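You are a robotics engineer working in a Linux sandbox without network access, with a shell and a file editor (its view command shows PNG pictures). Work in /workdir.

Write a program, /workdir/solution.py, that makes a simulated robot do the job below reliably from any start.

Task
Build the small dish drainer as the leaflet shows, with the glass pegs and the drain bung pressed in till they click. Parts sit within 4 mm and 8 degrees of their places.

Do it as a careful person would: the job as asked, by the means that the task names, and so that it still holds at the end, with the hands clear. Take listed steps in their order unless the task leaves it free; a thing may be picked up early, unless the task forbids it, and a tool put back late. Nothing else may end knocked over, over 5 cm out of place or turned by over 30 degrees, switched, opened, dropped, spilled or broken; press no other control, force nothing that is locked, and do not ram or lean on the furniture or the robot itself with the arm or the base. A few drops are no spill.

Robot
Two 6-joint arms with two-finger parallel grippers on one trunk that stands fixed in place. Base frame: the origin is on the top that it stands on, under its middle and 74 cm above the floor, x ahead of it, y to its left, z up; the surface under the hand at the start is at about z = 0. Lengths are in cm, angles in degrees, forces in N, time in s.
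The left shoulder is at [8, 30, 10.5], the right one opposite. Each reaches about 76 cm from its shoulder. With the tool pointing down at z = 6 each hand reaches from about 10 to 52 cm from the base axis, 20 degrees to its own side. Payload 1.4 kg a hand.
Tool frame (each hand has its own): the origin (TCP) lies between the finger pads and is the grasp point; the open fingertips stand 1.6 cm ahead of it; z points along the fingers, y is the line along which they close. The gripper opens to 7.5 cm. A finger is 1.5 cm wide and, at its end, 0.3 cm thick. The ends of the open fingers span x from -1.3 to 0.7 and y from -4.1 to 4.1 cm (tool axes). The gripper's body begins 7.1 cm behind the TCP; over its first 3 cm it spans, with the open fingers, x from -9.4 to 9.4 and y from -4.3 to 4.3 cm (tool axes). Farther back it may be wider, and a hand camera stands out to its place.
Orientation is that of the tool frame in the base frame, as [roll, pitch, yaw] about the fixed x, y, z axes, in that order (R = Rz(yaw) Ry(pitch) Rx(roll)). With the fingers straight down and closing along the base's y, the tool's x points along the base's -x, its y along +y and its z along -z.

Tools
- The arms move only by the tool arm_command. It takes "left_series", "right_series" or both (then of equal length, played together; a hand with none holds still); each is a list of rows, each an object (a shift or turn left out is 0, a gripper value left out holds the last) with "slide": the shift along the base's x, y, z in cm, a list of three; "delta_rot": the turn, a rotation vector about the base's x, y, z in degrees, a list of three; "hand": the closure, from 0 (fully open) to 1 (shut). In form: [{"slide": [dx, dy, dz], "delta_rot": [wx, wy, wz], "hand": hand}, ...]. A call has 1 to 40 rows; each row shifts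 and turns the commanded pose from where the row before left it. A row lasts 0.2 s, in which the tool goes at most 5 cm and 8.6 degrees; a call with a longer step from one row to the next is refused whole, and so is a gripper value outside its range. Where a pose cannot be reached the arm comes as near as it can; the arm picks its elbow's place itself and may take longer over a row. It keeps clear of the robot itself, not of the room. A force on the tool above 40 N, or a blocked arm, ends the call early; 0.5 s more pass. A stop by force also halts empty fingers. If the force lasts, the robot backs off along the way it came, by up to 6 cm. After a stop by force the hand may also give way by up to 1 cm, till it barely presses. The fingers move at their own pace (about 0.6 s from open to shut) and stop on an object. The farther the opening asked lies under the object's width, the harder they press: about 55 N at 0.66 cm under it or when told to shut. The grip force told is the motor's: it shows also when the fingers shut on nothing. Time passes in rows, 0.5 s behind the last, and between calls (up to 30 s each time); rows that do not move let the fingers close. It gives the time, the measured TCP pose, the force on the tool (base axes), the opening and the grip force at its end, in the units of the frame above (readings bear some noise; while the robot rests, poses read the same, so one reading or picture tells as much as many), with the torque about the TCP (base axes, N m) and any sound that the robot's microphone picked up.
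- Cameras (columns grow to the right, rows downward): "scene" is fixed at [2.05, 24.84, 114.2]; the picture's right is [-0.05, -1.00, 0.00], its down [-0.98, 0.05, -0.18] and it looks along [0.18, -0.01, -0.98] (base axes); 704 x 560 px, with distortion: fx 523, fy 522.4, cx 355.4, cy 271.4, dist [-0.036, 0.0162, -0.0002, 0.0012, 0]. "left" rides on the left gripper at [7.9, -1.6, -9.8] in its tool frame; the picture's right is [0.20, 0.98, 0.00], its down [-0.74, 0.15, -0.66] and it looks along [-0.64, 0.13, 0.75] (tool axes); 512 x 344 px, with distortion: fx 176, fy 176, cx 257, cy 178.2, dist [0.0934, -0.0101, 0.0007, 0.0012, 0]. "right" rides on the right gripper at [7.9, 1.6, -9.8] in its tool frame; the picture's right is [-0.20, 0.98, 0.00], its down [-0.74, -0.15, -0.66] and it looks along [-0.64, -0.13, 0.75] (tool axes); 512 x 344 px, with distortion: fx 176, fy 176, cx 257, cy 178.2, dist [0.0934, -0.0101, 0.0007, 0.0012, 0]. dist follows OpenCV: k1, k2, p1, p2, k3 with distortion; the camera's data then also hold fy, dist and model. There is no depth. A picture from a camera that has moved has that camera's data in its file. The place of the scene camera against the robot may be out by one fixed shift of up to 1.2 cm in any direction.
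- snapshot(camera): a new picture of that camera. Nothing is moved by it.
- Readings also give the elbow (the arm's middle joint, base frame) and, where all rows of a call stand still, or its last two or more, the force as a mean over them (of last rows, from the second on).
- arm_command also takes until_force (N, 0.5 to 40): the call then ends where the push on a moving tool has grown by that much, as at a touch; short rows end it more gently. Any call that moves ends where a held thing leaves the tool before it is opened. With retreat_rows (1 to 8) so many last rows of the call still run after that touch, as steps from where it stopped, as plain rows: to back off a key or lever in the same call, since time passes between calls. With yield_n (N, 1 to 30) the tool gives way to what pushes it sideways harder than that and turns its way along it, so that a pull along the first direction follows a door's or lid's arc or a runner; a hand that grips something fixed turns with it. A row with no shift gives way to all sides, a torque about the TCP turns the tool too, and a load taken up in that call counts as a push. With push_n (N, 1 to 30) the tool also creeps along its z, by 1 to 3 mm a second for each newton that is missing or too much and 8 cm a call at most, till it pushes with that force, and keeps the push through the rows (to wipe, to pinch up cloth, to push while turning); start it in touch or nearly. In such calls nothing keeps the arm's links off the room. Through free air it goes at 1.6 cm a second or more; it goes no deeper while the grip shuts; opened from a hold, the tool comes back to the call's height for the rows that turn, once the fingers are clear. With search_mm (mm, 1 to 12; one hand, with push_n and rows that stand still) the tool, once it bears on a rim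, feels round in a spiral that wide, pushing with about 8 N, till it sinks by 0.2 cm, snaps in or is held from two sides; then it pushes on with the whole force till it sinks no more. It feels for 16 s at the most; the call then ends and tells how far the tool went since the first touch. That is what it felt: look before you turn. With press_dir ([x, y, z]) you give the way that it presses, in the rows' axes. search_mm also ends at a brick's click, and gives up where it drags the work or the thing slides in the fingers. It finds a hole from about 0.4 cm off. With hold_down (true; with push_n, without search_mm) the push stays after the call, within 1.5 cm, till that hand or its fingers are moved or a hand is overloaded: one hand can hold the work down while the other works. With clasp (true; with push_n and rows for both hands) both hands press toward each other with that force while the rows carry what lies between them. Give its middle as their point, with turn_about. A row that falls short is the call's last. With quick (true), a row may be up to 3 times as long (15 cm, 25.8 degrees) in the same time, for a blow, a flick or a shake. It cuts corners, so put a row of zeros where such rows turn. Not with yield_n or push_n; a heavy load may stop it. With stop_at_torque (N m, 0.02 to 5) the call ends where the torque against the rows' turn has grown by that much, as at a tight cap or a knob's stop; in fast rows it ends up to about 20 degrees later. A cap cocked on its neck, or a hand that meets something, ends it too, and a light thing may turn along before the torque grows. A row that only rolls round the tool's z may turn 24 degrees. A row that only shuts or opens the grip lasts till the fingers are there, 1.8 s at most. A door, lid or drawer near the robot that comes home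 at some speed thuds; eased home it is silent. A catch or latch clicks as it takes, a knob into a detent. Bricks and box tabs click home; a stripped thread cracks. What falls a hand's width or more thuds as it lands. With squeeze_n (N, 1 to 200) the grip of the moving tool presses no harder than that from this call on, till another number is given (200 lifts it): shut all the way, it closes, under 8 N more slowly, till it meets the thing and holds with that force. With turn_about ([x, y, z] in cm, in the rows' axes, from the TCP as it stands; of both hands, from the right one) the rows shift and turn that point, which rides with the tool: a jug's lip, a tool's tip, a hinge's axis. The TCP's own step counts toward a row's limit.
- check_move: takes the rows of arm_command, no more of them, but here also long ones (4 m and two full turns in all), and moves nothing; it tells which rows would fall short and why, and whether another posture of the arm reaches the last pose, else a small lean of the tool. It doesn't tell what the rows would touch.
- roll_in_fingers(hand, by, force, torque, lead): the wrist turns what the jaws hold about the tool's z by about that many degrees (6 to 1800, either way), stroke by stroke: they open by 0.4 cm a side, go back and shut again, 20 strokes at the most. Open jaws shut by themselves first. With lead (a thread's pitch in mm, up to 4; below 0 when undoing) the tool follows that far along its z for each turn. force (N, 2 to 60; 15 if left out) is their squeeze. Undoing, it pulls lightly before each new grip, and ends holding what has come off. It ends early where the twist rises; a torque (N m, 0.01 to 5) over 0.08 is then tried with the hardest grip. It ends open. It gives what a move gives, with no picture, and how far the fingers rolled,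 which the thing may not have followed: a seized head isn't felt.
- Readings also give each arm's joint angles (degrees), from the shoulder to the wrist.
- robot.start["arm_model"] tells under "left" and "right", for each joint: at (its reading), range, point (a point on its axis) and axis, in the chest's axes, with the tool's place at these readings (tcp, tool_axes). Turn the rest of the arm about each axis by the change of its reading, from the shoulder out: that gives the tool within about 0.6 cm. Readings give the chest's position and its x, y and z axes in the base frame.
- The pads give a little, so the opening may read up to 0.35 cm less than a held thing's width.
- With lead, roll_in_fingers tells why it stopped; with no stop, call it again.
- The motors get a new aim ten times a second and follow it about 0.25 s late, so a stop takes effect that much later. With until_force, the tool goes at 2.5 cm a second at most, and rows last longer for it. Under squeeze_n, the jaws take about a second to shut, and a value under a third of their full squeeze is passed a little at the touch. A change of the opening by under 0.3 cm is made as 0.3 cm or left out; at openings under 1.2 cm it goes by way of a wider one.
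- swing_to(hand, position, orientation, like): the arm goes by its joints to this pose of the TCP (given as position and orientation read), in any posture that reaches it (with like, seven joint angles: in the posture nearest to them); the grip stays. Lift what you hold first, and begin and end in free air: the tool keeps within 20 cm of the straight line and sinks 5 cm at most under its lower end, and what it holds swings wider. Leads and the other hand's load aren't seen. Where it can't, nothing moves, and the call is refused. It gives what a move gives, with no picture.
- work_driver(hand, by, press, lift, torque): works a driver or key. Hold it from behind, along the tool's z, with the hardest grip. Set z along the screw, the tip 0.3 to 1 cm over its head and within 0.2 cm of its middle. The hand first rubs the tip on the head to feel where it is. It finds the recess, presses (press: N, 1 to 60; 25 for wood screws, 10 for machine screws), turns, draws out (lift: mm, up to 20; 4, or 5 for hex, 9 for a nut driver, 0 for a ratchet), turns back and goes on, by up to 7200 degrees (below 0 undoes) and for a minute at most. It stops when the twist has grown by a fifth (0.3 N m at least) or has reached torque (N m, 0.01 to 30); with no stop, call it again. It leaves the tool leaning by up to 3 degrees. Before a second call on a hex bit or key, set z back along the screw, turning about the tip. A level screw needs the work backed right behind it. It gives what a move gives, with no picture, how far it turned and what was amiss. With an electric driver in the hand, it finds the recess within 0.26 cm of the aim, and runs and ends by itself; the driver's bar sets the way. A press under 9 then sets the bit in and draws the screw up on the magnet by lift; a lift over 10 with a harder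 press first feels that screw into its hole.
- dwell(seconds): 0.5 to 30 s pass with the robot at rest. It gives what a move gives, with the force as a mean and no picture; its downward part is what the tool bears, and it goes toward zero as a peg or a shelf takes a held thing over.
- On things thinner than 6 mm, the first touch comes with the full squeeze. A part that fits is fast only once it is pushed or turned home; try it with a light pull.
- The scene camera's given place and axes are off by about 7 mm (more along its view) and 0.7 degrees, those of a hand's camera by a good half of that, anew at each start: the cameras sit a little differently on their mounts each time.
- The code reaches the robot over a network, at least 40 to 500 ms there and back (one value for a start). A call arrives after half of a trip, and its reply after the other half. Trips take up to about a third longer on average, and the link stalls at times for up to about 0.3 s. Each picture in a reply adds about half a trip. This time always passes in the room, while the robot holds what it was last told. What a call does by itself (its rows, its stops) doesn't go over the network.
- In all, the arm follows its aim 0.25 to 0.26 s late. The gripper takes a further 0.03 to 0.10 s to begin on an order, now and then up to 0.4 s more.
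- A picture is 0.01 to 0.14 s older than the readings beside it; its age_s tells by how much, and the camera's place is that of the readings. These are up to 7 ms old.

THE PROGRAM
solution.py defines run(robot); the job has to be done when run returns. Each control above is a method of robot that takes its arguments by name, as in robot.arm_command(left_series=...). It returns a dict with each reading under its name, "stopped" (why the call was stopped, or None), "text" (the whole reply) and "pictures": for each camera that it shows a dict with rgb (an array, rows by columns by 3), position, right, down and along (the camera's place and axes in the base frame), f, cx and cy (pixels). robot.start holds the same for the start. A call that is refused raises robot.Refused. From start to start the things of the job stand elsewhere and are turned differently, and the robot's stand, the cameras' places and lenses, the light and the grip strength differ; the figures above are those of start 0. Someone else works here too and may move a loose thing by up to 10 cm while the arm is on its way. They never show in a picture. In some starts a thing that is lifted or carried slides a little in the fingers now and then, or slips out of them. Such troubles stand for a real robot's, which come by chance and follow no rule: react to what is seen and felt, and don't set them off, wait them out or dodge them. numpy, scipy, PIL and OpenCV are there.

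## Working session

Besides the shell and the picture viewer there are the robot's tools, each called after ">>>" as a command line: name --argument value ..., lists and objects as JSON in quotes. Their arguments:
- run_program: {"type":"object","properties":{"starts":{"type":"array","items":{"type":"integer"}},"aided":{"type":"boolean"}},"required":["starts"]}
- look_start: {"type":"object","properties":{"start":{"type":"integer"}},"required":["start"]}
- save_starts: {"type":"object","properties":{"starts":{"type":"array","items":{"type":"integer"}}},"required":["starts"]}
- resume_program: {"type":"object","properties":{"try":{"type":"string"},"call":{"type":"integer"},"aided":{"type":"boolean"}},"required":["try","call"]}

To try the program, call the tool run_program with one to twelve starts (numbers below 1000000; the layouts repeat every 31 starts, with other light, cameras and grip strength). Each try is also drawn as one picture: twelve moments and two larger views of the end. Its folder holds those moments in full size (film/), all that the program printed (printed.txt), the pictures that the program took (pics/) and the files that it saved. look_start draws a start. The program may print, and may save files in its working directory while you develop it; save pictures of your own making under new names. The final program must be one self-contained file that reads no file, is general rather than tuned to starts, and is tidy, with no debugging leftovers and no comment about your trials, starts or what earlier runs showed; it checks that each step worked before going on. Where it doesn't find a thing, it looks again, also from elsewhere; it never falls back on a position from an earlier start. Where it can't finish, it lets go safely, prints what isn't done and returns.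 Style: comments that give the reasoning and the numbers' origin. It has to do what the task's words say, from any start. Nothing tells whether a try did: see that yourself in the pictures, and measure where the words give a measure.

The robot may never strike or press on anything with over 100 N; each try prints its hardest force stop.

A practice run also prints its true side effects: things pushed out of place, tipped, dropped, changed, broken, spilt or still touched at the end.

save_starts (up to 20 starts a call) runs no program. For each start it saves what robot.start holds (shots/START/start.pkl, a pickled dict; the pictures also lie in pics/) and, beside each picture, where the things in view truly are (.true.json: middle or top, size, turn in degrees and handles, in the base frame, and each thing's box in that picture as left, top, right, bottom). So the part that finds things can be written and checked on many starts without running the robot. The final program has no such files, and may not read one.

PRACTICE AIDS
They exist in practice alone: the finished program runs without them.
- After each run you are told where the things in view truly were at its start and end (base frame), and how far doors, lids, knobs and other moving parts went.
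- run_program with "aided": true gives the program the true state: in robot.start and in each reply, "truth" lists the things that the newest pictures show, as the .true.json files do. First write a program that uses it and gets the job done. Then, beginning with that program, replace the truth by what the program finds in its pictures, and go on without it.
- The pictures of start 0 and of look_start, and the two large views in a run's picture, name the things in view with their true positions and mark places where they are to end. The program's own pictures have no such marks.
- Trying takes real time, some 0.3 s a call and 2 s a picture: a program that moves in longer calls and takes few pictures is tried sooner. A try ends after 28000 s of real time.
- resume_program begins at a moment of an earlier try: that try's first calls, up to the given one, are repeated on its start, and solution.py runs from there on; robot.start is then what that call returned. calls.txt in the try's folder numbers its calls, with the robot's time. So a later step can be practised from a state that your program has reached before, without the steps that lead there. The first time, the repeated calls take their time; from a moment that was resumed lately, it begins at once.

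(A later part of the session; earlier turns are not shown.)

```bash
cd /workdir && ls && wc -l src/* && cat build.sh && cat src/1_geom.py src/2_shapes.py
```

```text
T1.pkl
T2.pkl
T3.pkl
__pycache__
arm1.py
base0.py
base1.py
base2.py
build.sh
cal009.pkl
cal1.py
ctl1.py
devlib.py
dig.py
downs.py
dv.py
ex1.py
ex2.py
ex3.py
ex4.py
ex5.py
ex6.py
fing.pkl
fing0.py
fing1.py
geo0.py
gridv.py
kin.py
mont.py
pics
pk.py
runs
sayv.sh
shots
show.py
solution.py
src
src_014
start0
sub.py
t.sh
t_.py
tdet.py
tplan.py
ttray.py
v
vis0.py
zoom.py
  110 src/1_geom.py
  249 src/2_shapes.py
  179 src/3_vision.py
  192 src/4_scene.py
  124 src/5_arm.py
   70 src/6_calib.py
   98 src/7_plan.py
  366 src/8_job.py
   45 src/dev.py
 1433 total
#!/bin/bash
# build.sh [extra dev files...]: concatenates the sources into solution.py
cd /workdir; cat src/[1-9]_*.py "$@" > solution.py; python3 -m py_compile solution.py && wc -l solution.py
import itertools

import cv2
import numpy as np
from numpy.linalg import inv, norm
from scipy.spatial import ConvexHull
from scipy.spatial.transform import Rotation

# ---------------------------------------------------------------------------------------------
# Poses: 4x4 matrices in cm. Small motions are six numbers: a shift and a turn in degrees.
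# ---------------------------------------------------------------------------------------------

X, Y, Z = np.eye(3)
RAD = np.pi / 180


def unit(v):
    return v / np.maximum(norm(v, axis=-1, keepdims=True), 1e-9)


def pose(shift=(0, 0, 0), turn=(0, 0, 0)):
    T = np.eye(4)
    T[:3, :3] = cv2.Rodrigues(RAD * np.array(turn, float))[0]
    T[:3, 3] = shift
    return T


def flat(x, y, yaw=0, z=0):
    return pose((x, y, z), yaw * Z)


def turn_of(R):
    return Rotation.from_matrix(R[:3, :3]).as_rotvec(degrees=True)


def yaw_of(T):
    return np.arctan2(T[1, 0], T[0, 0]) / RAD


def motion(T):
    return np.r_[T[:3, 3], turn_of(T)]


def carry(T, points):
    return np.asarray(points, float) @ T[:3, :3].T + T[:3, 3]


def shifted(T, shift):
    return pose(shift) @ T


def spread(shift, turn, frame=np.eye(4)):
    """Covariance of a small motion that has these deviations along and about `frame`'s axes."""
    R, t = frame[:3, :3], frame[:3, 3]
    A = np.block([[R, RAD * np.cross(t, R.T).T], [np.zeros((3, 3)), R]])
    return A @ np.diag(np.r_[shift * np.ones(3), turn * np.ones(3)] ** 2) @ A.T


def facing(yaw, lean=(0, 0, 0)):
    """Fingers down, the hand camera looking toward `yaw`; then turned by `lean` (base axes)."""
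    return pose(turn=lean) @ pose(turn=yaw * Z) @ pose(turn=180 * Y)


class Chain:
    """Kinematics from the arm's own description; `offsets` and `stand` correct it."""
    JOINTS = [0, 1, 3, 4, 5, 6]     # the third of the seven readings belongs to no joint
    MARGIN = 3                      # degrees kept from the stops, for corrections

    def __init__(self, model, chest):
        self.home, limits, points, axes = (np.array(model[key], float)[self.JOINTS]
                                           for key in ('at', 'range', 'point', 'axis'))
        self.low, self.high = limits.T
        self.points, self.axes = points + chest, unit(axes)
        self.tool = pose(np.add(model['tcp'], chest), turn_of(np.transpose(model['tool_axes'])))
        self.offsets, self.stand = np.zeros(6), np.eye(4)

    def links(self, q):
        """The tool's pose, and a point and the direction of each joint's axis."""
        T, points, axes = self.stand, [], []
        for point, axis, angle in zip(self.points, self.axes, q + self.offsets - self.home):
            points.append(carry(T, point))
            axes.append(T[:3, :3] @ axis)
            step = pose(turn=angle * axis)
            step[:3, 3] = point - carry(step, point)
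            T = T @ step
        return T @ self.tool, np.array(points), np.array(axes)

    def forward(self, q):
        return self.links(q)[0]

    def solve(self, goal, q=None, pivot=(0, 0, 0), margin=MARGIN):
        """Joints for `goal`, and how far they miss it. At a stop the tool leans about `pivot`."""
        if q is None:
            x, y, _ = goal[:3, 3] - self.points[0]
            q = np.r_[self.axes[0, 2] * np.arctan2(y, x) / RAD, self.home[1:]]
        low, high, aim = self.low + margin, self.high - margin, carry(goal, pivot)
        weight = 0.03               # cm that one degree is worth: the place comes first
        for _ in range(40):
            T, points, axes = self.links(q)
            at = carry(T, pivot)
            off = np.r_[aim - at, turn_of(goal[:3, :3] @ T[:3, :3].T)]
            J = np.vstack([RAD * np.cross(axes, at - points).T, weight * axes.T])
            error = off * np.repeat([1, weight], 3)
            for _ in range(2):
                step = np.linalg.solve(J.T @ J + 2e-5 * np.eye(6), J.T @ error)
                J = J * ~((q <= low) & (step < 0) | (q >= high) & (step > 0))
            if abs(step).max() < 0.005:
                break
            q = np.clip(q + step * min(1, 25 / abs(step).max()), low, high)
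        return q, norm(off[:3]) + norm(off[3:]) / 5


# ---------------------------------------------------------------------------------------------
# Shapes. Sizes were measured from hand-camera pictures of the kit. Every frame has its origin
# in the middle of the thing's underside and z up.
# ---------------------------------------------------------------------------------------------

# Colour weights whose sum over (inside - outside) is positive across an edge of that kind.
ANY = np.zeros(3)
LIGHT = np.ones(3) / 3
DARK = -LIGHT
WOOD = np.array([0.8, 0.0, -0.8])
TEAL = np.array([-1.5, 1.0, 0.5])
GREY = np.array([0.9, -3.0, 2.1])

POINT, TANGENT, FACE, BACK, KIND, RADIUS = (slice(k, k + 3) for k in range(0, 18, 3))


def spokes(count):
    angle = (np.arange(count) + 0.5) * 2 * np.pi / count
    return np.stack([np.cos(angle), np.sin(angle), 0 * angle], 1)


class Outline:
    """Short pieces of edge. Each has the thing's inside on its left, seen from outside.

    A piece shows only while its `face` looks toward the camera and its `back` away from it. With
    a `radius` it stands for the flank of a round bar that runs through its point.
    """

    def __init__(self):
        self.rows = np.zeros((0, 16))

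    def add(self, points, tangent, kind, face=(0, 0, 0), back=(0, 0, 0), radius=0):
        rows = np.zeros((len(points), 16))
        for column, value in zip((POINT, TANGENT, FACE, BACK, KIND, RADIUS),
                                 (points, tangent, face, back, kind, radius)):
            rows[:, column] = value
        self.rows = np.vstack([self.rows, rows])
        return self

    def line(self, a, b, kind, gap=0.5, **more):
        a, b = np.array(a, float), np.array(b, float)
        count = int(norm(b - a) / gap + 0.5) or 1
        along = (np.arange(count)[:, None] + 0.5) / count
        return self.add(a + along * (b - a), unit(b - a), kind, **more)

    def bar(self, a, b, radius, kind, gap=0.5):
        return self.line(a, b, kind, gap, radius=radius).line(b, a, kind, gap, radius=radius)

    def dome(self, centre, radius, kind, way, count=12):
        """The round end of an upright bar; `way` is 1 at its top and -1 at its foot."""
        out = spokes(count)
        return self.add(np.tile(centre, (count, 1)), np.cross(Z, out), kind, face=-way * out, radius=radius)

    def circle(self, centre, radius, kind, count=12, wall=0):
        out = spokes(count)
        return self.add(centre + radius * out, np.cross(Z, out), kind, face=wall * out)

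    def rectangle(self, centre, half, kind, wall=0, corner=0.1, gap=0.5, radius=0):
        """Level sides; `wall` 1 keeps those near the camera, -1 the far ones."""
        corners = np.array([[-1, -1, 0], [1, -1, 0], [1, 1, 0], [-1, 1, 0]]) * (*half, 0) + centre
        for a, b in zip(corners, np.roll(corners, -1, 0)):
            t = unit(b - a)
            self.line(a + corner * t, b - corner * t, kind, gap,
                      face=wall * np.cross(t, Z), radius=radius)
        return self

    def block(self, size, gap=0.7):
        """A wooden block: its foot and its lit top's edge in front, its top's edge behind."""
        *half, height = size
        self.rectangle(0 * Z, half, WOOD, 1, gap=gap)
        self.rectangle(height * Z, half, LIGHT, 1, gap=gap)
        return self.rectangle(height * Z, half, WOOD, -1, gap=gap)


def carry_rows(T, rows):
    rows = rows.copy()
    for column in (POINT, TANGENT, FACE, BACK):
        rows[:, column] = rows[:, column] @ T[:3, :3].T
    rows[:, POINT] += T[:3, 3]
    return rows


# Half length, half width and height.
TRAY = (20, 12, 2.3)
RAIL = (13.7, 1.1, 1.8)
HOOP = (4.8, 0.3, 9.4)
CUP = (2.8, 5.5, 8.5)
DIVIDER = (2.45, 0.2, 10.5)
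PEG = (0.8, 0.8, 10.6)
BUNG = (1.4, 1.4, 2.5)
HOOP_STAND = (11.7, 5.8, 3.0)
DIVIDER_STAND = (3.03, 2.52, 2.04)
PEG_STAND = (4.5, 4.5, 1.5)

FLOOR = 0.8                                     # the tray's floor
PINS = [(x, y, 2.1) for x in (-17.1, 8.1) for y in (0, 9)]
SOCKETS = [(x, -7.5, 2.08) for x in (-15.5, -8, -0.5, 7)]
RING = (15, -7.5, 1.48)
FRAME = (15, 4.5, 1.88)
HOLES = 3.4 * np.arange(-3, 4)                  # along a rail, and along the hoops' stand
LEG, BAR, WIRE = 4.5, 9.1, 0.26                 # a hoop: half its span, its bar's height, its radius


def tray_outline():
    edges = Outline()
    edges.rectangle(1.68 * Z, (19.75, 11.75), GREY, -1, corner=1.5, gap=0.8, radius=0.25)
    edges.rectangle(0.8 * Z, (20, 11.95), GREY, 1, corner=1.5, gap=0.8)
    for pin in PINS:
        edges.circle(pin, 0.38, LIGHT, 10)
    for socket in SOCKETS:
        edges.circle(socket - 0.06 * Z, 0.52, DARK, 12).circle(socket, 1.0, LIGHT, 18)
    edges.circle(RING, 1.48, LIGHT, 22).circle(RING - 0.06 * Z, 1.05, DARK, 16)
    edges.rectangle(FRAME, (3.18, 5.86), LIGHT, 1, gap=0.6)
    return edges.rectangle(FRAME, (2.91, 5.59), DARK, -1, gap=0.6)


def rail_outline():
    edges = Outline().block(np.add(RAIL, (0.03, 0.03, 0)), 0.5)
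    for x in HOLES:
        edges.circle((x, 0, RAIL[2] - 0.07), 0.3, DARK)
    for x in (-12.6, 12.6):
        edges.circle((x, 0, RAIL[2] - 0.07), 0.41, DARK)
    return edges


def hoop_outline():
    """Two legs, shoulders of 1.5 cm radius and a level bar."""
    edges, angle = Outline(), np.linspace(0, np.pi / 2, 5)
    half = np.c_[np.r_[LEG, LEG - 1.5 + 1.5 * np.cos(angle)], np.zeros(6),
                 np.r_[0, BAR - 1.5 + 1.5 * np.sin(angle)]]
    path = np.vstack([half, half[::-1] * (-1, 1, 1)])
    for a, b in zip(path, path[1:]):
        edges.bar(a, b, WIRE, ANY)
    for x in (-LEG, LEG):
        edges.dome((x, 0, WIRE), WIRE, ANY, -1, 8)
    return edges


def cup_outline():
    """The rim inside and out, the foot, and the four rounded corners."""
    edges, top = Outline(), CUP[2] * Z
    edges.rectangle(top, (2.79, 5.48), LIGHT, -1, corner=0.8, gap=0.4)
    edges.rectangle(top, (2.48, 5.18), DARK, corner=0.7, gap=0.4)
    edges.rectangle(0.1 * Z, (2.72, 5.39), LIGHT, 1, corner=0.8, gap=0.3)
    for x, y in itertools.product((-1, 1), repeat=2):
        ends = np.array([(2.19 * x, 4.84 * y, 0.6), (2.19 * x, 4.84 * y, 8)])
        edges.line(*ends[::x * y], LIGHT, face=x * X, back=y * Y, radius=0.63)
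        edges.line(*ends[::-x * y], LIGHT, face=y * Y, back=x * X, radius=0.63)
    return edges


def divider_outline():
    """A plate with bevelled upper corners. An edge is on its silhouette where one of the edge's
    two faces shows and the other does not."""
    edges, rim = Outline(), np.array([(2.42, 0, 0), (2.42, 0, 9.5), (1.82, 0, 10.47)])
    rim = np.vstack([rim, rim[::-1] * (-1, 1, 1)])
    for side, (start, end) in itertools.product((-1, 1), zip(rim, np.roll(rim, -1, 0))):
        narrow = np.cross(Y, unit(end - start))
        ends = np.array([start, end]) + side * DIVIDER[1] * Y
        edges.line(*ends[::-side], TEAL, 0.4, face=side * Y, back=narrow)
        edges.line(*ends[::side], TEAL, 0.4, face=narrow, back=side * Y)
    return edges


def peg_outline():
    """A tapering shaft with a round head, on a thinner stub."""
    edges = Outline().bar(0.2 * Z, 0.6 * Z, 0.55, TEAL, 0.2)
    for z in np.arange(1.6, 9.5):
        edges.bar(z * Z, (z + 1) * Z, 0.815 - 0.0125 * z, TEAL, 0.35)
    edges.circle(0 * Z, 0.47, TEAL, 14, wall=1).circle(1.28 * Z, 0.75, TEAL, 20, wall=1)
    return edges.dome(9.85 * Z, 0.68, TEAL, 1, 20)


def bung_outline():
    """Only the silhouette shows. Seen aslant, the knob takes over from the flange's far side."""
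    edges, out = Outline().circle(0.95 * Z, 1.37, DARK, 48, wall=1), spokes(48)
    edges.add(1.25 * Z + 1.37 * out, np.cross(Z, out), DARK, face=out + 0.65 * Z, back=out)
    out = spokes(24)
    return edges.add(2.5 * Z + 0.71 * out, np.cross(Z, out), DARK, face=-out - 0.4 * Z)


def box(size, x=0, y=0, z=0):
    """Middle and half widths of a box that stands at this place."""
    a, b, height = size
    return np.array([(x, y, z + height / 2), (a, b, height / 2)])


def sheet(a, b, z, gap=1.0):
    """Points over a level rectangle with these half widths."""
    xs, ys = (np.linspace(-h, h, 1 + int(2 * h / gap + 0.9)) for h in (a, b))
    return np.array([(x, y, z) for x in xs for y in ys])


def border(a, b, z, gap=1.0):
    points = sheet(a, b, z, gap)
    return points[(abs(points[:, :2]) > (a - 0.01, b - 0.01)).any(1)]


class Kind:
    """What a thing is like: its edges, its bulk, and patches (points, colour, weight) by which it
    is first found. It looks the same after a turn by `repeat` degrees."""

    def __init__(self, name, outline, boxes, patches=(), repeat=180):
        self.name, self.outline, self.boxes = name, outline, boxes
        self.patches, self.repeat = patches, repeat
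        a, b, self.top = np.max([middle + half for middle, half in boxes], axis=0)
        self.feet = np.array(list(itertools.product((-a, a), (-b, b), [0])))


PEG_SEATS = [flat(x, y, z=0.3) for x in (-2.8, 2.8) for y in (-2.8, 2.8)]

tray_kind = Kind('base', tray_outline(), [box((20, 12, FLOOR))]
                 + [box((20, 0.25, 1.95), y=y) for y in (-11.75, 11.75)]
                 + [box((0.25, 12, 1.95), x=x) for x in (-19.75, 19.75)]
                 + [box((0.14, 5.86, FRAME[2]), FRAME[0] + x, FRAME[1]) for x in (-3.05, 3.05)]
                 + [box((3.18, 0.14, FRAME[2]), FRAME[0], FRAME[1] + y) for y in (-5.73, 5.73)],
                 [(border(19, 11, 1.5), 'tray', 1), (sheet(16, 8, 1.5, 3), 'tray', 0.5),
                  (border(21.5, 13.5, 1.5), 'tray', -1)])
rail_kind = Kind('rail', rail_outline(), [box(RAIL)],
                 [(sheet(13, 0.5, 1.5), 'rail', 0.6), (border(14.5, 2.5, 1.5), 'rail', -0.6),
                  (np.outer((-13.2, 13.2), X) + 1.5 * Z, 'rail', 0.3),
                  (np.outer((-14.7, 14.7), X) + 1.5 * Z, 'rail', -0.3)])
hoop_kind = Kind('hoop', hoop_outline(), [box((0.3, 0.3, 9.1), x) for x in (-LEG, LEG)]
                 + [box((4.5, 0.3, 0.8), z=8.6)])
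cup_kind = Kind('cup', cup_outline(), [box((2.8, 5.5, 0.25))]
                + [box((0.13, 5.5, 8.5), x) for x in (-2.67, 2.67)]
                + [box((2.8, 0.13, 8.5), y=y) for y in (-5.37, 5.37)],
                [(sheet(2.4, 5.1, 8), 'white', 0.5), (sheet(2.4, 5.1, 0.5), 'white', 0.5),
                 (border(4, 6.7, 0), 'table', 0.4), (border(4, 6.7, 8), 'white', -0.5)])
divider_kind = Kind('divider', divider_outline(), [box(DIVIDER)],
                    [(np.vstack([sheet(2, 0, z) for z in (3.5, 6.5, 9.5)]), 'teal', 1)])
peg_kind = Kind('peg', peg_outline(), [box(PEG)], [(np.outer((3, 6, 9), Z), 'teal', 0.3)], repeat=1)
bung_kind = Kind('bung', bung_outline(), [box((1.4, 1.4, 1.25)), box((0.7, 0.7, 2.5))],
                 [(sheet(0.7, 0.7, 1.2, 0.5), 'black', 1), (border(2.3, 2.3, 1.2), 'black', -1.5),
                  (border(2.3, 2.3, 0), 'table', 0.3)], repeat=1)
hoop_stand_kind = Kind('hoop stand', Outline().block(HOOP_STAND), [box(HOOP_STAND)],
                       [(border(11.1, 5.3, 3), 'wood', 1), (sheet(9, 3, 3, 2), 'wood', 0.3),
                        (border(13, 7.1, 3), 'wood', -0.8)])
divider_stand_kind = Kind('divider stand', Outline().block(DIVIDER_STAND, 0.4), [box(DIVIDER_STAND)],
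                          [(border(2.5, 1.8, 2), 'wood', 0.6), (border(4.3, 3.6, 2), 'wood', -0.5)])
peg_stand_kind = Kind('peg stand', Outline().block(PEG_STAND, 0.5), [box(PEG_STAND)],
                      [(border(4, 4, 1.5), 'wood', 1), (sheet(2, 2, 1.5), 'wood', 0.6),
                       (border(5.7, 5.7, 1.5), 'wood', -1)], repeat=90)

# The robot's own feet, which the hand has to keep away from.
mast_kind = Kind('mast', Outline(), [box((4.6, 4.6, 4)), box((3.2, 3.2, 25))])
shoulder_kind = Kind('shoulder', Outline(), [box((3.6, 10, 1)), box((4, 4, 15))])
```

```bash
cd /workdir && cat src/3_vision.py src/4_scene.py
```

```text
# ---------------------------------------------------------------------------------------------
# Pictures, and the fit of an outline to their edges
# ---------------------------------------------------------------------------------------------

# A finger in the tool frame, y counted from its pad, as two convex pieces.
FINGER = [np.array([(0.6, 0, 1.65), (0.6, 0.3, 1.65), (-1.0, 0, 1.6), (-1.0, 0.3, 1.6),
                    (0.6, 0, -1.4), (0.6, 0.82, -1.4), (-3.2, 0, -1.4), (-3.2, 0.8, -1.4)]),
          np.array([(0.6, 0, -1.4), (0.6, 0.82, -1.4), (-3.2, 0, -1.4), (-3.2, 0.8, -1.4),
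                    (0.6, 0, -6.6), (0.6, 2.5, -5.3), (0.6, 2.5, -7), (-8.5, 0, -6.6),
                    (-8.5, 2.5, -6.6)])]


def fingers(opening):
    return [(piece + opening / 2 * Y) * (1, side, 1) for piece in FINGER for side in (-1, 1)]


def finger_outline(opening):
    """The fingers' crisp edges; they show where the camera truly sits on its hand."""
    edges = Outline()
    for side in (-1, 1):
        for a, b, face in (((0.6, 0.38, 0.8), (0.6, 0.79, -1.3), 0),
                           ((0.6, 0.96, -1.63), (0.6, 2.35, -4.98), 0),
                           ((-4.76, 0.21, -3.16), (-1.53, 0, 0.46), -1),
                           ((0.6, 0, -1.3), (0.6, 0, 0.8), 1),
                           ((0.5, 0.04, 1.655), (0.5, 0.14, 1.655), 0)):
            ends = (np.array([a, b]) + opening / 2 * Y) * (1, side, 1)
            edges.line(*ends[::-side], DARK, 0.05 if b[2] > 1.6 else 0.15, face=face * side * Y)
    return edges.rows


class View:
    """One picture of a hand camera, with the arm's joints and opening at that moment."""

    def __init__(self, picture, arm):
        self.arm, self.opening = arm, arm.opening
        self.lens = [picture[key] for key in ('f', 'fy', 'cx', 'cy', 'dist')]
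        self.rgb = cv2.GaussianBlur(picture['rgb'].astype(np.float32), (0, 0), 0.6)
        self.q = arm.told.solve(camera_of(picture) @ inv(arm.told_mount), arm.q, margin=-5)[0]
        self.rgb = self.rgb[:int(0.72 * len(self.rgb))]     # below that lies the gripper's body
        self.blinds = [ConvexHull(carry(inv(arm.mount), piece)).equations
                       for piece in fingers(self.opening)]

    @property
    def camera(self):
        return self.arm.chain.forward(self.q) @ self.arm.mount

    def pixels(self, points):
        f, fy, cx, cy, (k1, k2, p1, p2, k3) = self.lens
        x, y = np.moveaxis(points[..., :2] / np.maximum(points[..., 2:], 0.5), -1, 0)
        r2 = np.minimum(x * x + y * y, 5)       # beyond the corners the polynomial folds back
        bulge = 1 + r2 * (k1 + r2 * (k2 + r2 * k3))
        return np.stack([cx + f * (x * bulge + 2 * p1 * x * y + p2 * (r2 + 2 * x * x)),
                         cy + fy * (y * bulge + 2 * p2 * x * y + p1 * (r2 + 2 * y * y))], -1)

    def shows(self, points):
        """Pixels of these points (camera frame), and which of them are in plain sight."""
        at, size = self.pixels(points), np.array(self.rgb.shape[1::-1])
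        seen = (points[..., 2] > 2) & ((at >= 3) & (at <= size - 4)).all(-1)
        for planes in self.blinds:
            # Where each sight line enters and leaves a finger, taken 1.2 mm (2 px) too stout.
            slope = points[seen] @ planes[:, :3].T + 1e-9
            meets = (0.12 - planes[:, 3]) / slope
            enters, leaves = np.where(slope < 0, meets, 0).max(1), np.where(slope > 0, meets, 1).min(1)
            seen[seen] = enters > leaves
        return at, seen

    def trace(self, rows, T):
        """Project outline rows: pixels, outward normals, which show, and pixels per motion."""
        R = T[:3, :3]
        points, tangent = carry(T, rows[:, POINT]), rows[:, TANGENT] @ R.T
        points = points + rows[:, RADIUS] * unit(np.cross(points, tangent))
        at, seen = self.shows(points)
        slope = np.stack([self.pixels(points + 0.01 * axis) - at for axis in (X, Y, Z)], 2) / 0.01
        along = unit((slope @ tangent[..., None])[..., 0])
        normal = along[:, ::-1] * (-1, 1)
        sight = unit(points) @ R
        seen &= ~rows[:, FACE].any(1) | ((rows[:, FACE] * sight).sum(1) < -0.03)
        seen &= (rows[:, BACK] * sight).sum(1) >= 0
        pull = (normal[:, None] @ slope)[:, 0] @ R
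        return at, normal, seen, np.c_[pull, RAD * np.cross(rows[:, POINT], pull)]

    def contrast(self, at, normal, kinds, reach):
        """Edge strength at half-pixel steps across each piece, in units of the grain."""
        steps = np.arange(-2 * reach - 2, 2 * reach + 3) / 2
        colours = 0
        for aside in (-0.8, 0, 0.8):
            spots = at[:, None] + steps[:, None] * normal[:, None]
            spots = (spots + aside * normal[:, None, ::-1] * (1, -1)).astype(np.float32)
            colours = colours + cv2.remap(self.rgb, spots, None, cv2.INTER_CUBIC,
                                          borderMode=cv2.BORDER_REPLICATE) / 3
        fall = colours[:, :-2] - colours[:, 2:]
        strength = np.where(kinds.any(1)[:, None], (fall * kinds[:, None]).sum(2),
                            norm(fall, axis=2) / 2)
        return steps[1:-1], strength / (1.5 + 0.02 * colours[:, 1:-1].mean(2))


def camera_of(picture):
    axes = np.transpose([picture[key] for key in ('right', 'down', 'along')])
    return pose(picture['position'], turn_of(axes))


class Fit:
    """An outline's pose before the camera, starting from `guess` with covariance `doubt`.

    `pose` is the result, `step` the motion from the guess, `weight` the inverse covariance that
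    the picture alone gives it, and `share` the part of the `count` pieces in sight that met an edge.
    """

    def __init__(self, view, rows, guess, doubt):
        self.view, self.rows, self.guess = view, rows, guess
        self.root = np.linalg.cholesky(doubt + 1e-9 * np.eye(6))
        self.x, self.weight, self.share, self.count = np.zeros(6), np.zeros((6, 6)), 0, 0
        if self.search():
            for reach in (4, 3, 2, 2):
                self.refine(reach)

    @property
    def step(self):
        return self.root @ self.x

    @property
    def pose(self):
        return self.guess @ pose(*self.step.reshape(2, 3))

    def measure(self, reach=None):
        at, normal, seen, J = self.view.trace(self.rows, self.pose)
        self.count = seen.sum()
        if self.count < 10:
            return None
        J = J[seen]
        reach = reach or int(np.clip(3 * np.percentile(norm(J @ self.root, axis=1), 80), 4, 30))
        return (J, *self.view.contrast(at[seen], normal[seen], self.rows[seen, KIND], reach))

    def search(self):
        """Draw poses from the doubt and close in on those that put most pieces on edges."""
        measured = self.measure()
        if measured is None:
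            return False
        J, steps, strength = measured
        pieces = slice(None, None, 1 + len(J) // 250)
        J, strength = J[pieces] @ self.root, np.maximum(strength[pieces], 0)
        merit = (strength / (1.5 + strength)).astype(np.float32)
        random, mean, root = np.random.default_rng(0), np.zeros(6), np.eye(6)
        for _ in range(6):
            drawn = mean + random.standard_normal((600, 6)) @ root.T
            slack = 1 + 2 * int(0.5 * np.median(norm(J @ root, axis=1)))
            wide = cv2.blur(cv2.dilate(merit, np.ones((1, slack))), (slack, 1))
            index = np.clip(2 * (drawn @ J.T - steps[0]) + 0.5, 0, len(steps) - 1).astype(int)
            score = wide[np.arange(len(J)), index].mean(1) - 0.004 * (drawn ** 2).sum(1)
            best = drawn[np.argsort(-score)[:30]]
            mean, root = best.mean(0), np.linalg.cholesky(np.cov(best.T) + 0.1 * root @ root.T)
        self.x = best[:5].mean(0)
        return True

    def refine(self, reach):
        """Least squares on each piece's nearest clear edge; stray ones fade out."""
        measured = self.measure(reach)
        if measured is None:
            self.share = 0
            return
        J, steps, strength = measured
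        left, middle, right = strength[:, :-2], strength[:, 1:-1], strength[:, 2:]
        peak = (middle > left) & (middle >= right) & (middle > 0.5)
        merit = peak * np.sqrt(np.maximum(middle, 0)) * np.exp(-(steps[1:-1] / reach) ** 2)
        pick = np.arange(len(J)), merit.argmax(1)
        left, middle, right = left[pick], middle[pick], right[pick]
        offset = steps[1:-1][pick[1]] + (right - left) / np.maximum(8 * middle - 4 * (left + right), 1e-6)
        trust = peak[pick] * np.clip(middle / 2, 0, 1)
        A, start = J @ self.root, self.x
        for _ in range(4):
            miss = offset - A @ (self.x - start)
            # Neighbouring pieces share their errors, so each counts as good to 0.7 px only.
            weight = trust / (1 + (4 * miss / reach) ** 2) / max(0.7, reach / 3) ** 2
            self.x = self.x + np.linalg.solve(A.T * weight @ A + np.eye(6),
                                              A.T @ (weight * miss) - self.x)
        self.weight = J.T * weight @ J
        self.share = np.mean((trust > 0.3) & (abs(miss) < 1))


# ---------------------------------------------------------------------------------------------
# The things on the table, and how they are found
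# ---------------------------------------------------------------------------------------------

# By how many cm and degrees a calibrated camera still strays: over the tray, and at full reach.
WOBBLE, STRAY = (0.07, 0.2), (0.15, 0.35)

# Shares of an outline that meet edges: true poses reach 0.75 to 1 and false ones stay under 0.5,
# except for long things that are shifted along themselves.
GOOD, SURE = 0.6, 0.88

# Against the green table, which cancels each camera's colour cast: log(red / green),
# log(blue / green), the tolerance of these, and the range of log brightness.
COLOURS = {'table': (0.0, 0.02, 0.05, -1.0, 1.0), 'tray': (0.04, 0.21, 0.05, -1.2, 0.2),
           'rail': (0.34, -0.36, 0.11, -1.5, 2.0), 'wood': (0.26, -0.15, 0.09, -1.5, 2.0),
           'white': (0.1, 0.1, 0.035, -0.8, 2.0), 'teal': (-0.56, 0.05, 0.2, -1.5, 2.0),
           'black': (0.08, 0.12, 0.12, -9.0, -0.75)}


def tones(rgb):
    red, green, blue = np.moveaxis(np.log(np.maximum(rgb, 0) + 3), -1, 0)
    return np.stack([red - green, blue - green, green], -1)


def table_colour(views):
    """The middle of all mildly green pixels; wood is redder and the teal parts far greener."""
    seen = np.vstack([tones(view.rgb.reshape(-1, 3)[::5]) for view in views])
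    red, blue = seen[:, 0], seen[:, 1]
    green = (red > -0.3) & (red < 0.08) & (red + blue < -0.16)
    return np.median(seen[green] if green.sum() > 200 else seen, axis=0)


def likeness(view, points, colour):
    """How well the picture shows this colour at these world points: 0 to 1, or nan if unseen."""
    local = carry(inv(view.camera), points)
    at, seen = view.shows(local)
    tone = tones(cv2.remap(view.rgb, at.astype(np.float32), None, cv2.INTER_LINEAR)) - view.arm.table
    red, blue, tolerance, darkest, brightest = COLOURS[colour]
    match = np.clip(2 - norm(tone[..., :2] - (red, blue), axis=-1) / tolerance, 0, 1)
    match *= (tone[..., 2] > darkest) & (tone[..., 2] < brightest)
    # Flat sight lines cross too many other things.
    steep = view.camera[2, 3] - points[..., 2] > 0.35 * norm(local, axis=-1)
    return np.where(seen & steep, match, np.nan)


def candidates(views, patches, repeat, centre, reach, others=(), berth=0, count=5):
    """Poses on the free table near `centre` at which these colour patches fit best."""
    gap = 0.5
    margin = int(max(norm(points[:, :2], axis=1).max() for points, _, _ in patches) / gap) + 1
    half = int(reach / gap) + margin
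    grid = np.stack(np.meshgrid(*(c + gap * np.arange(-half, half + 1) for c in centre[:2]), [0]), -1)[:, :, 0]
    layers = {}
    for points, colour, weight in patches:
        for point in points:
            layers.setdefault((colour, round(point[2], 1)), []).append([*point, weight / len(points)])
    yaws = np.arange(0, repeat, min(10, 120 / margin))
    scores = np.zeros((len(yaws), *grid.shape[:2]), np.float32)
    for (colour, z), points in layers.items():
        points = np.array(points)
        seen = np.array([likeness(view, grid + z * Z, colour) for view in views])
        sights, seen = (~np.isnan(seen)).sum(0), np.nan_to_num(seen)
        # Bare table is often hidden behind things, so one sight of it is enough.
        layer = seen.max(0) if colour == 'table' else seen.sum(0) / np.maximum(sights, 1)
        layer = np.where(sights > 0, layer, 0.25).astype(np.float32)
        for score, yaw in zip(scores, yaws):
            column, row, _ = (margin + carry(flat(0, 0, yaw), points[:, :3]) / gap).round().astype(int).T
            kernel = np.zeros((2 * margin + 1,) * 2, np.float32)
            np.add.at(kernel, (row, column), points[:, 3])
            score += cv2.filter2D(layer, -1, kernel)
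    free = abs(grid - centre)[..., :2].max(-1) <= reach
    for other in others:
        free &= distance(other, grid) > berth
    best = free * scores.max(0) / sum(max(weight, 0) for _, _, weight in patches)
    for _ in range(count):
        row, column = np.unravel_index(best.argmax(), best.shape)
        if best[row, column] < 0.35:
            return
        yield flat(*grid[row, column, :2], yaws[scores[:, row, column].argmax()])
        best[norm(grid - grid[row, column], axis=-1) < 2 + 0.15 * margin * gap] = 0


class Thing:
    """A part or a stand. It rests on the table (no parent), in another thing, or in a hand."""

    def __init__(self, kind, parent=None, local=None):
        self.kind, self.parent, self.local = kind, parent, local

    @property
    def pose(self):
        return self.local if self.parent is None else self.parent.pose @ self.local

    @property
    def root(self):
        return self.parent.root if isinstance(self.parent, Thing) else self

    def within(self, other):
        return self is other or isinstance(self.parent, Thing) and self.parent.within(other)


class Scene:
    GROUND = np.mgrid[-20:80, -80:100, 0:1][..., 0].transpose(1, 2, 0)     # a point per cm

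    def __init__(self):
        self.things, self.bare = [], np.zeros(self.GROUND.shape[:2], bool)

    def add(self, *details):
        self.things.append(Thing(*details))
        return self.things[-1]

    def placed(self):
        return [thing for thing in self.things if thing.root.local is not None]

    def note_table(self, view):
        self.bare |= likeness(view, self.GROUND, 'table') > 0.5

    def strange_ground(self):
        """Cells on or beside which something unknown may stand: no bare table was seen there."""
        known = self.bare.copy()
        for thing in self.placed():
            known |= distance(thing, self.GROUND + 0.5 * Z) < 2
        strange = cv2.morphologyEx(np.uint8(~known), cv2.MORPH_OPEN, np.ones((3, 3)))
        return cv2.dilate(strange, np.ones((3, 3)))

    def outline(self, view, thing, members=None):
        """The edges of a thing and of what it holds, in its own frame, less those behind others."""
        eye, known, rows = view.camera[:3, 3], [(other, other.pose) for other in self.placed()], []
        for member, T in known:
            if member in members if members else member.within(thing):
                points = carry(T, member.kind.outline.rows[:, POINT])
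                clear = np.ones(len(points), bool)
                for other, U in known:
                    if other is not member:
                        start = carry(inv(U), eye)
                        ray = carry(inv(U), points) - start + 1e-9
                        for middle, half in other.kind.boxes:
                            sides = np.array([(middle + s * (half + 0.1) - start) / ray for s in (-1, 1)])
                            enters, leaves = sides.min(0).max(1), sides.max(0).min(1)
                            clear &= (enters > leaves) | (enters > 0.985) | (leaves < 0)
                rows.append(carry_rows(inv(thing.pose) @ T, member.kind.outline.rows[clear]))
        return np.vstack(rows)

    def fit(self, view, thing, shift, turn, members=None):
        """Fit a thing that stands level, within about `shift` and `turn` of its known pose."""
        guess = inv(view.camera) @ thing.pose
        own = spread((shift, shift, 0.01), (0.01, 0.01, turn * (thing.kind.repeat > 1) + 0.01))
        doubt = own + spread(*STRAY, inv(guess))
        fit = Fit(view, self.outline(view, thing, members), guess, doubt)
        x, y, _, _, _, yaw = own @ inv(doubt) @ fit.step
        fit.level, fit.seen = thing.pose @ flat(x, y, yaw), view.camera @ fit.pose
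        return fit

    def confirm(self, views, thing, shift, turn):
        """Refine a loose thing's pose in the nearest views; the share of its edges that they show."""
        def merit(fits):
            """A few pieces can match by chance, so ten that missed are counted in."""
            return sum(fit.share * fit.count for fit in fits) / (10 + sum(fit.count for fit in fits))

        near = sorted(views, key=lambda view: -view.trace(
            thing.kind.outline.rows, inv(view.camera) @ thing.pose)[2].sum()
            / norm(view.camera[:3, 3] - thing.pose[:3, 3]))[:3]
        thing.local = max((self.fit(view, thing, shift, turn) for view in near),
                          key=lambda fit: fit.count * (fit.share - 0.5)).level
        return merit([self.fit(view, thing, 0.2, 1) for view in near])

    def find(self, views, thing, centre, reach, least=GOOD):
        """Search for a loose thing by colour, and accept the place where its edges agree best."""
        before, found = thing.local, None
        others = [other for other in self.placed() if other.root is not thing and other.parent is None]
        patches = list(thing.kind.patches)
        for part in self.things:
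            if part.parent is thing and thing.kind is not tray_kind:
                patches += [(carry(part.local, points), *rest) for points, *rest in part.kind.patches]
        berth = min(thing.kind.boxes[0][1][:2]) - 0.5
        for thing.local in candidates(views, patches, thing.kind.repeat, centre, reach, others, berth):
            if thing.kind is tray_kind and abs(yaw_of(inv(before) @ thing.local)) > 90:
                thing.local = thing.local @ flat(0, 0, 180)
            share = self.confirm(views, thing, 0.5, 4)
            if share > least:
                least, found = share, thing.local
            if share > SURE:
                break
        thing.local = before if found is None else found
        return found is not None


def distance(thing, points):
    """From world points to a thing's bulk."""
    local = carry(inv(thing.pose), points)
    return np.min([norm(np.maximum(abs(local - middle) - half, 0), axis=-1)
                   for middle, half in thing.kind.boxes], axis=0)
```

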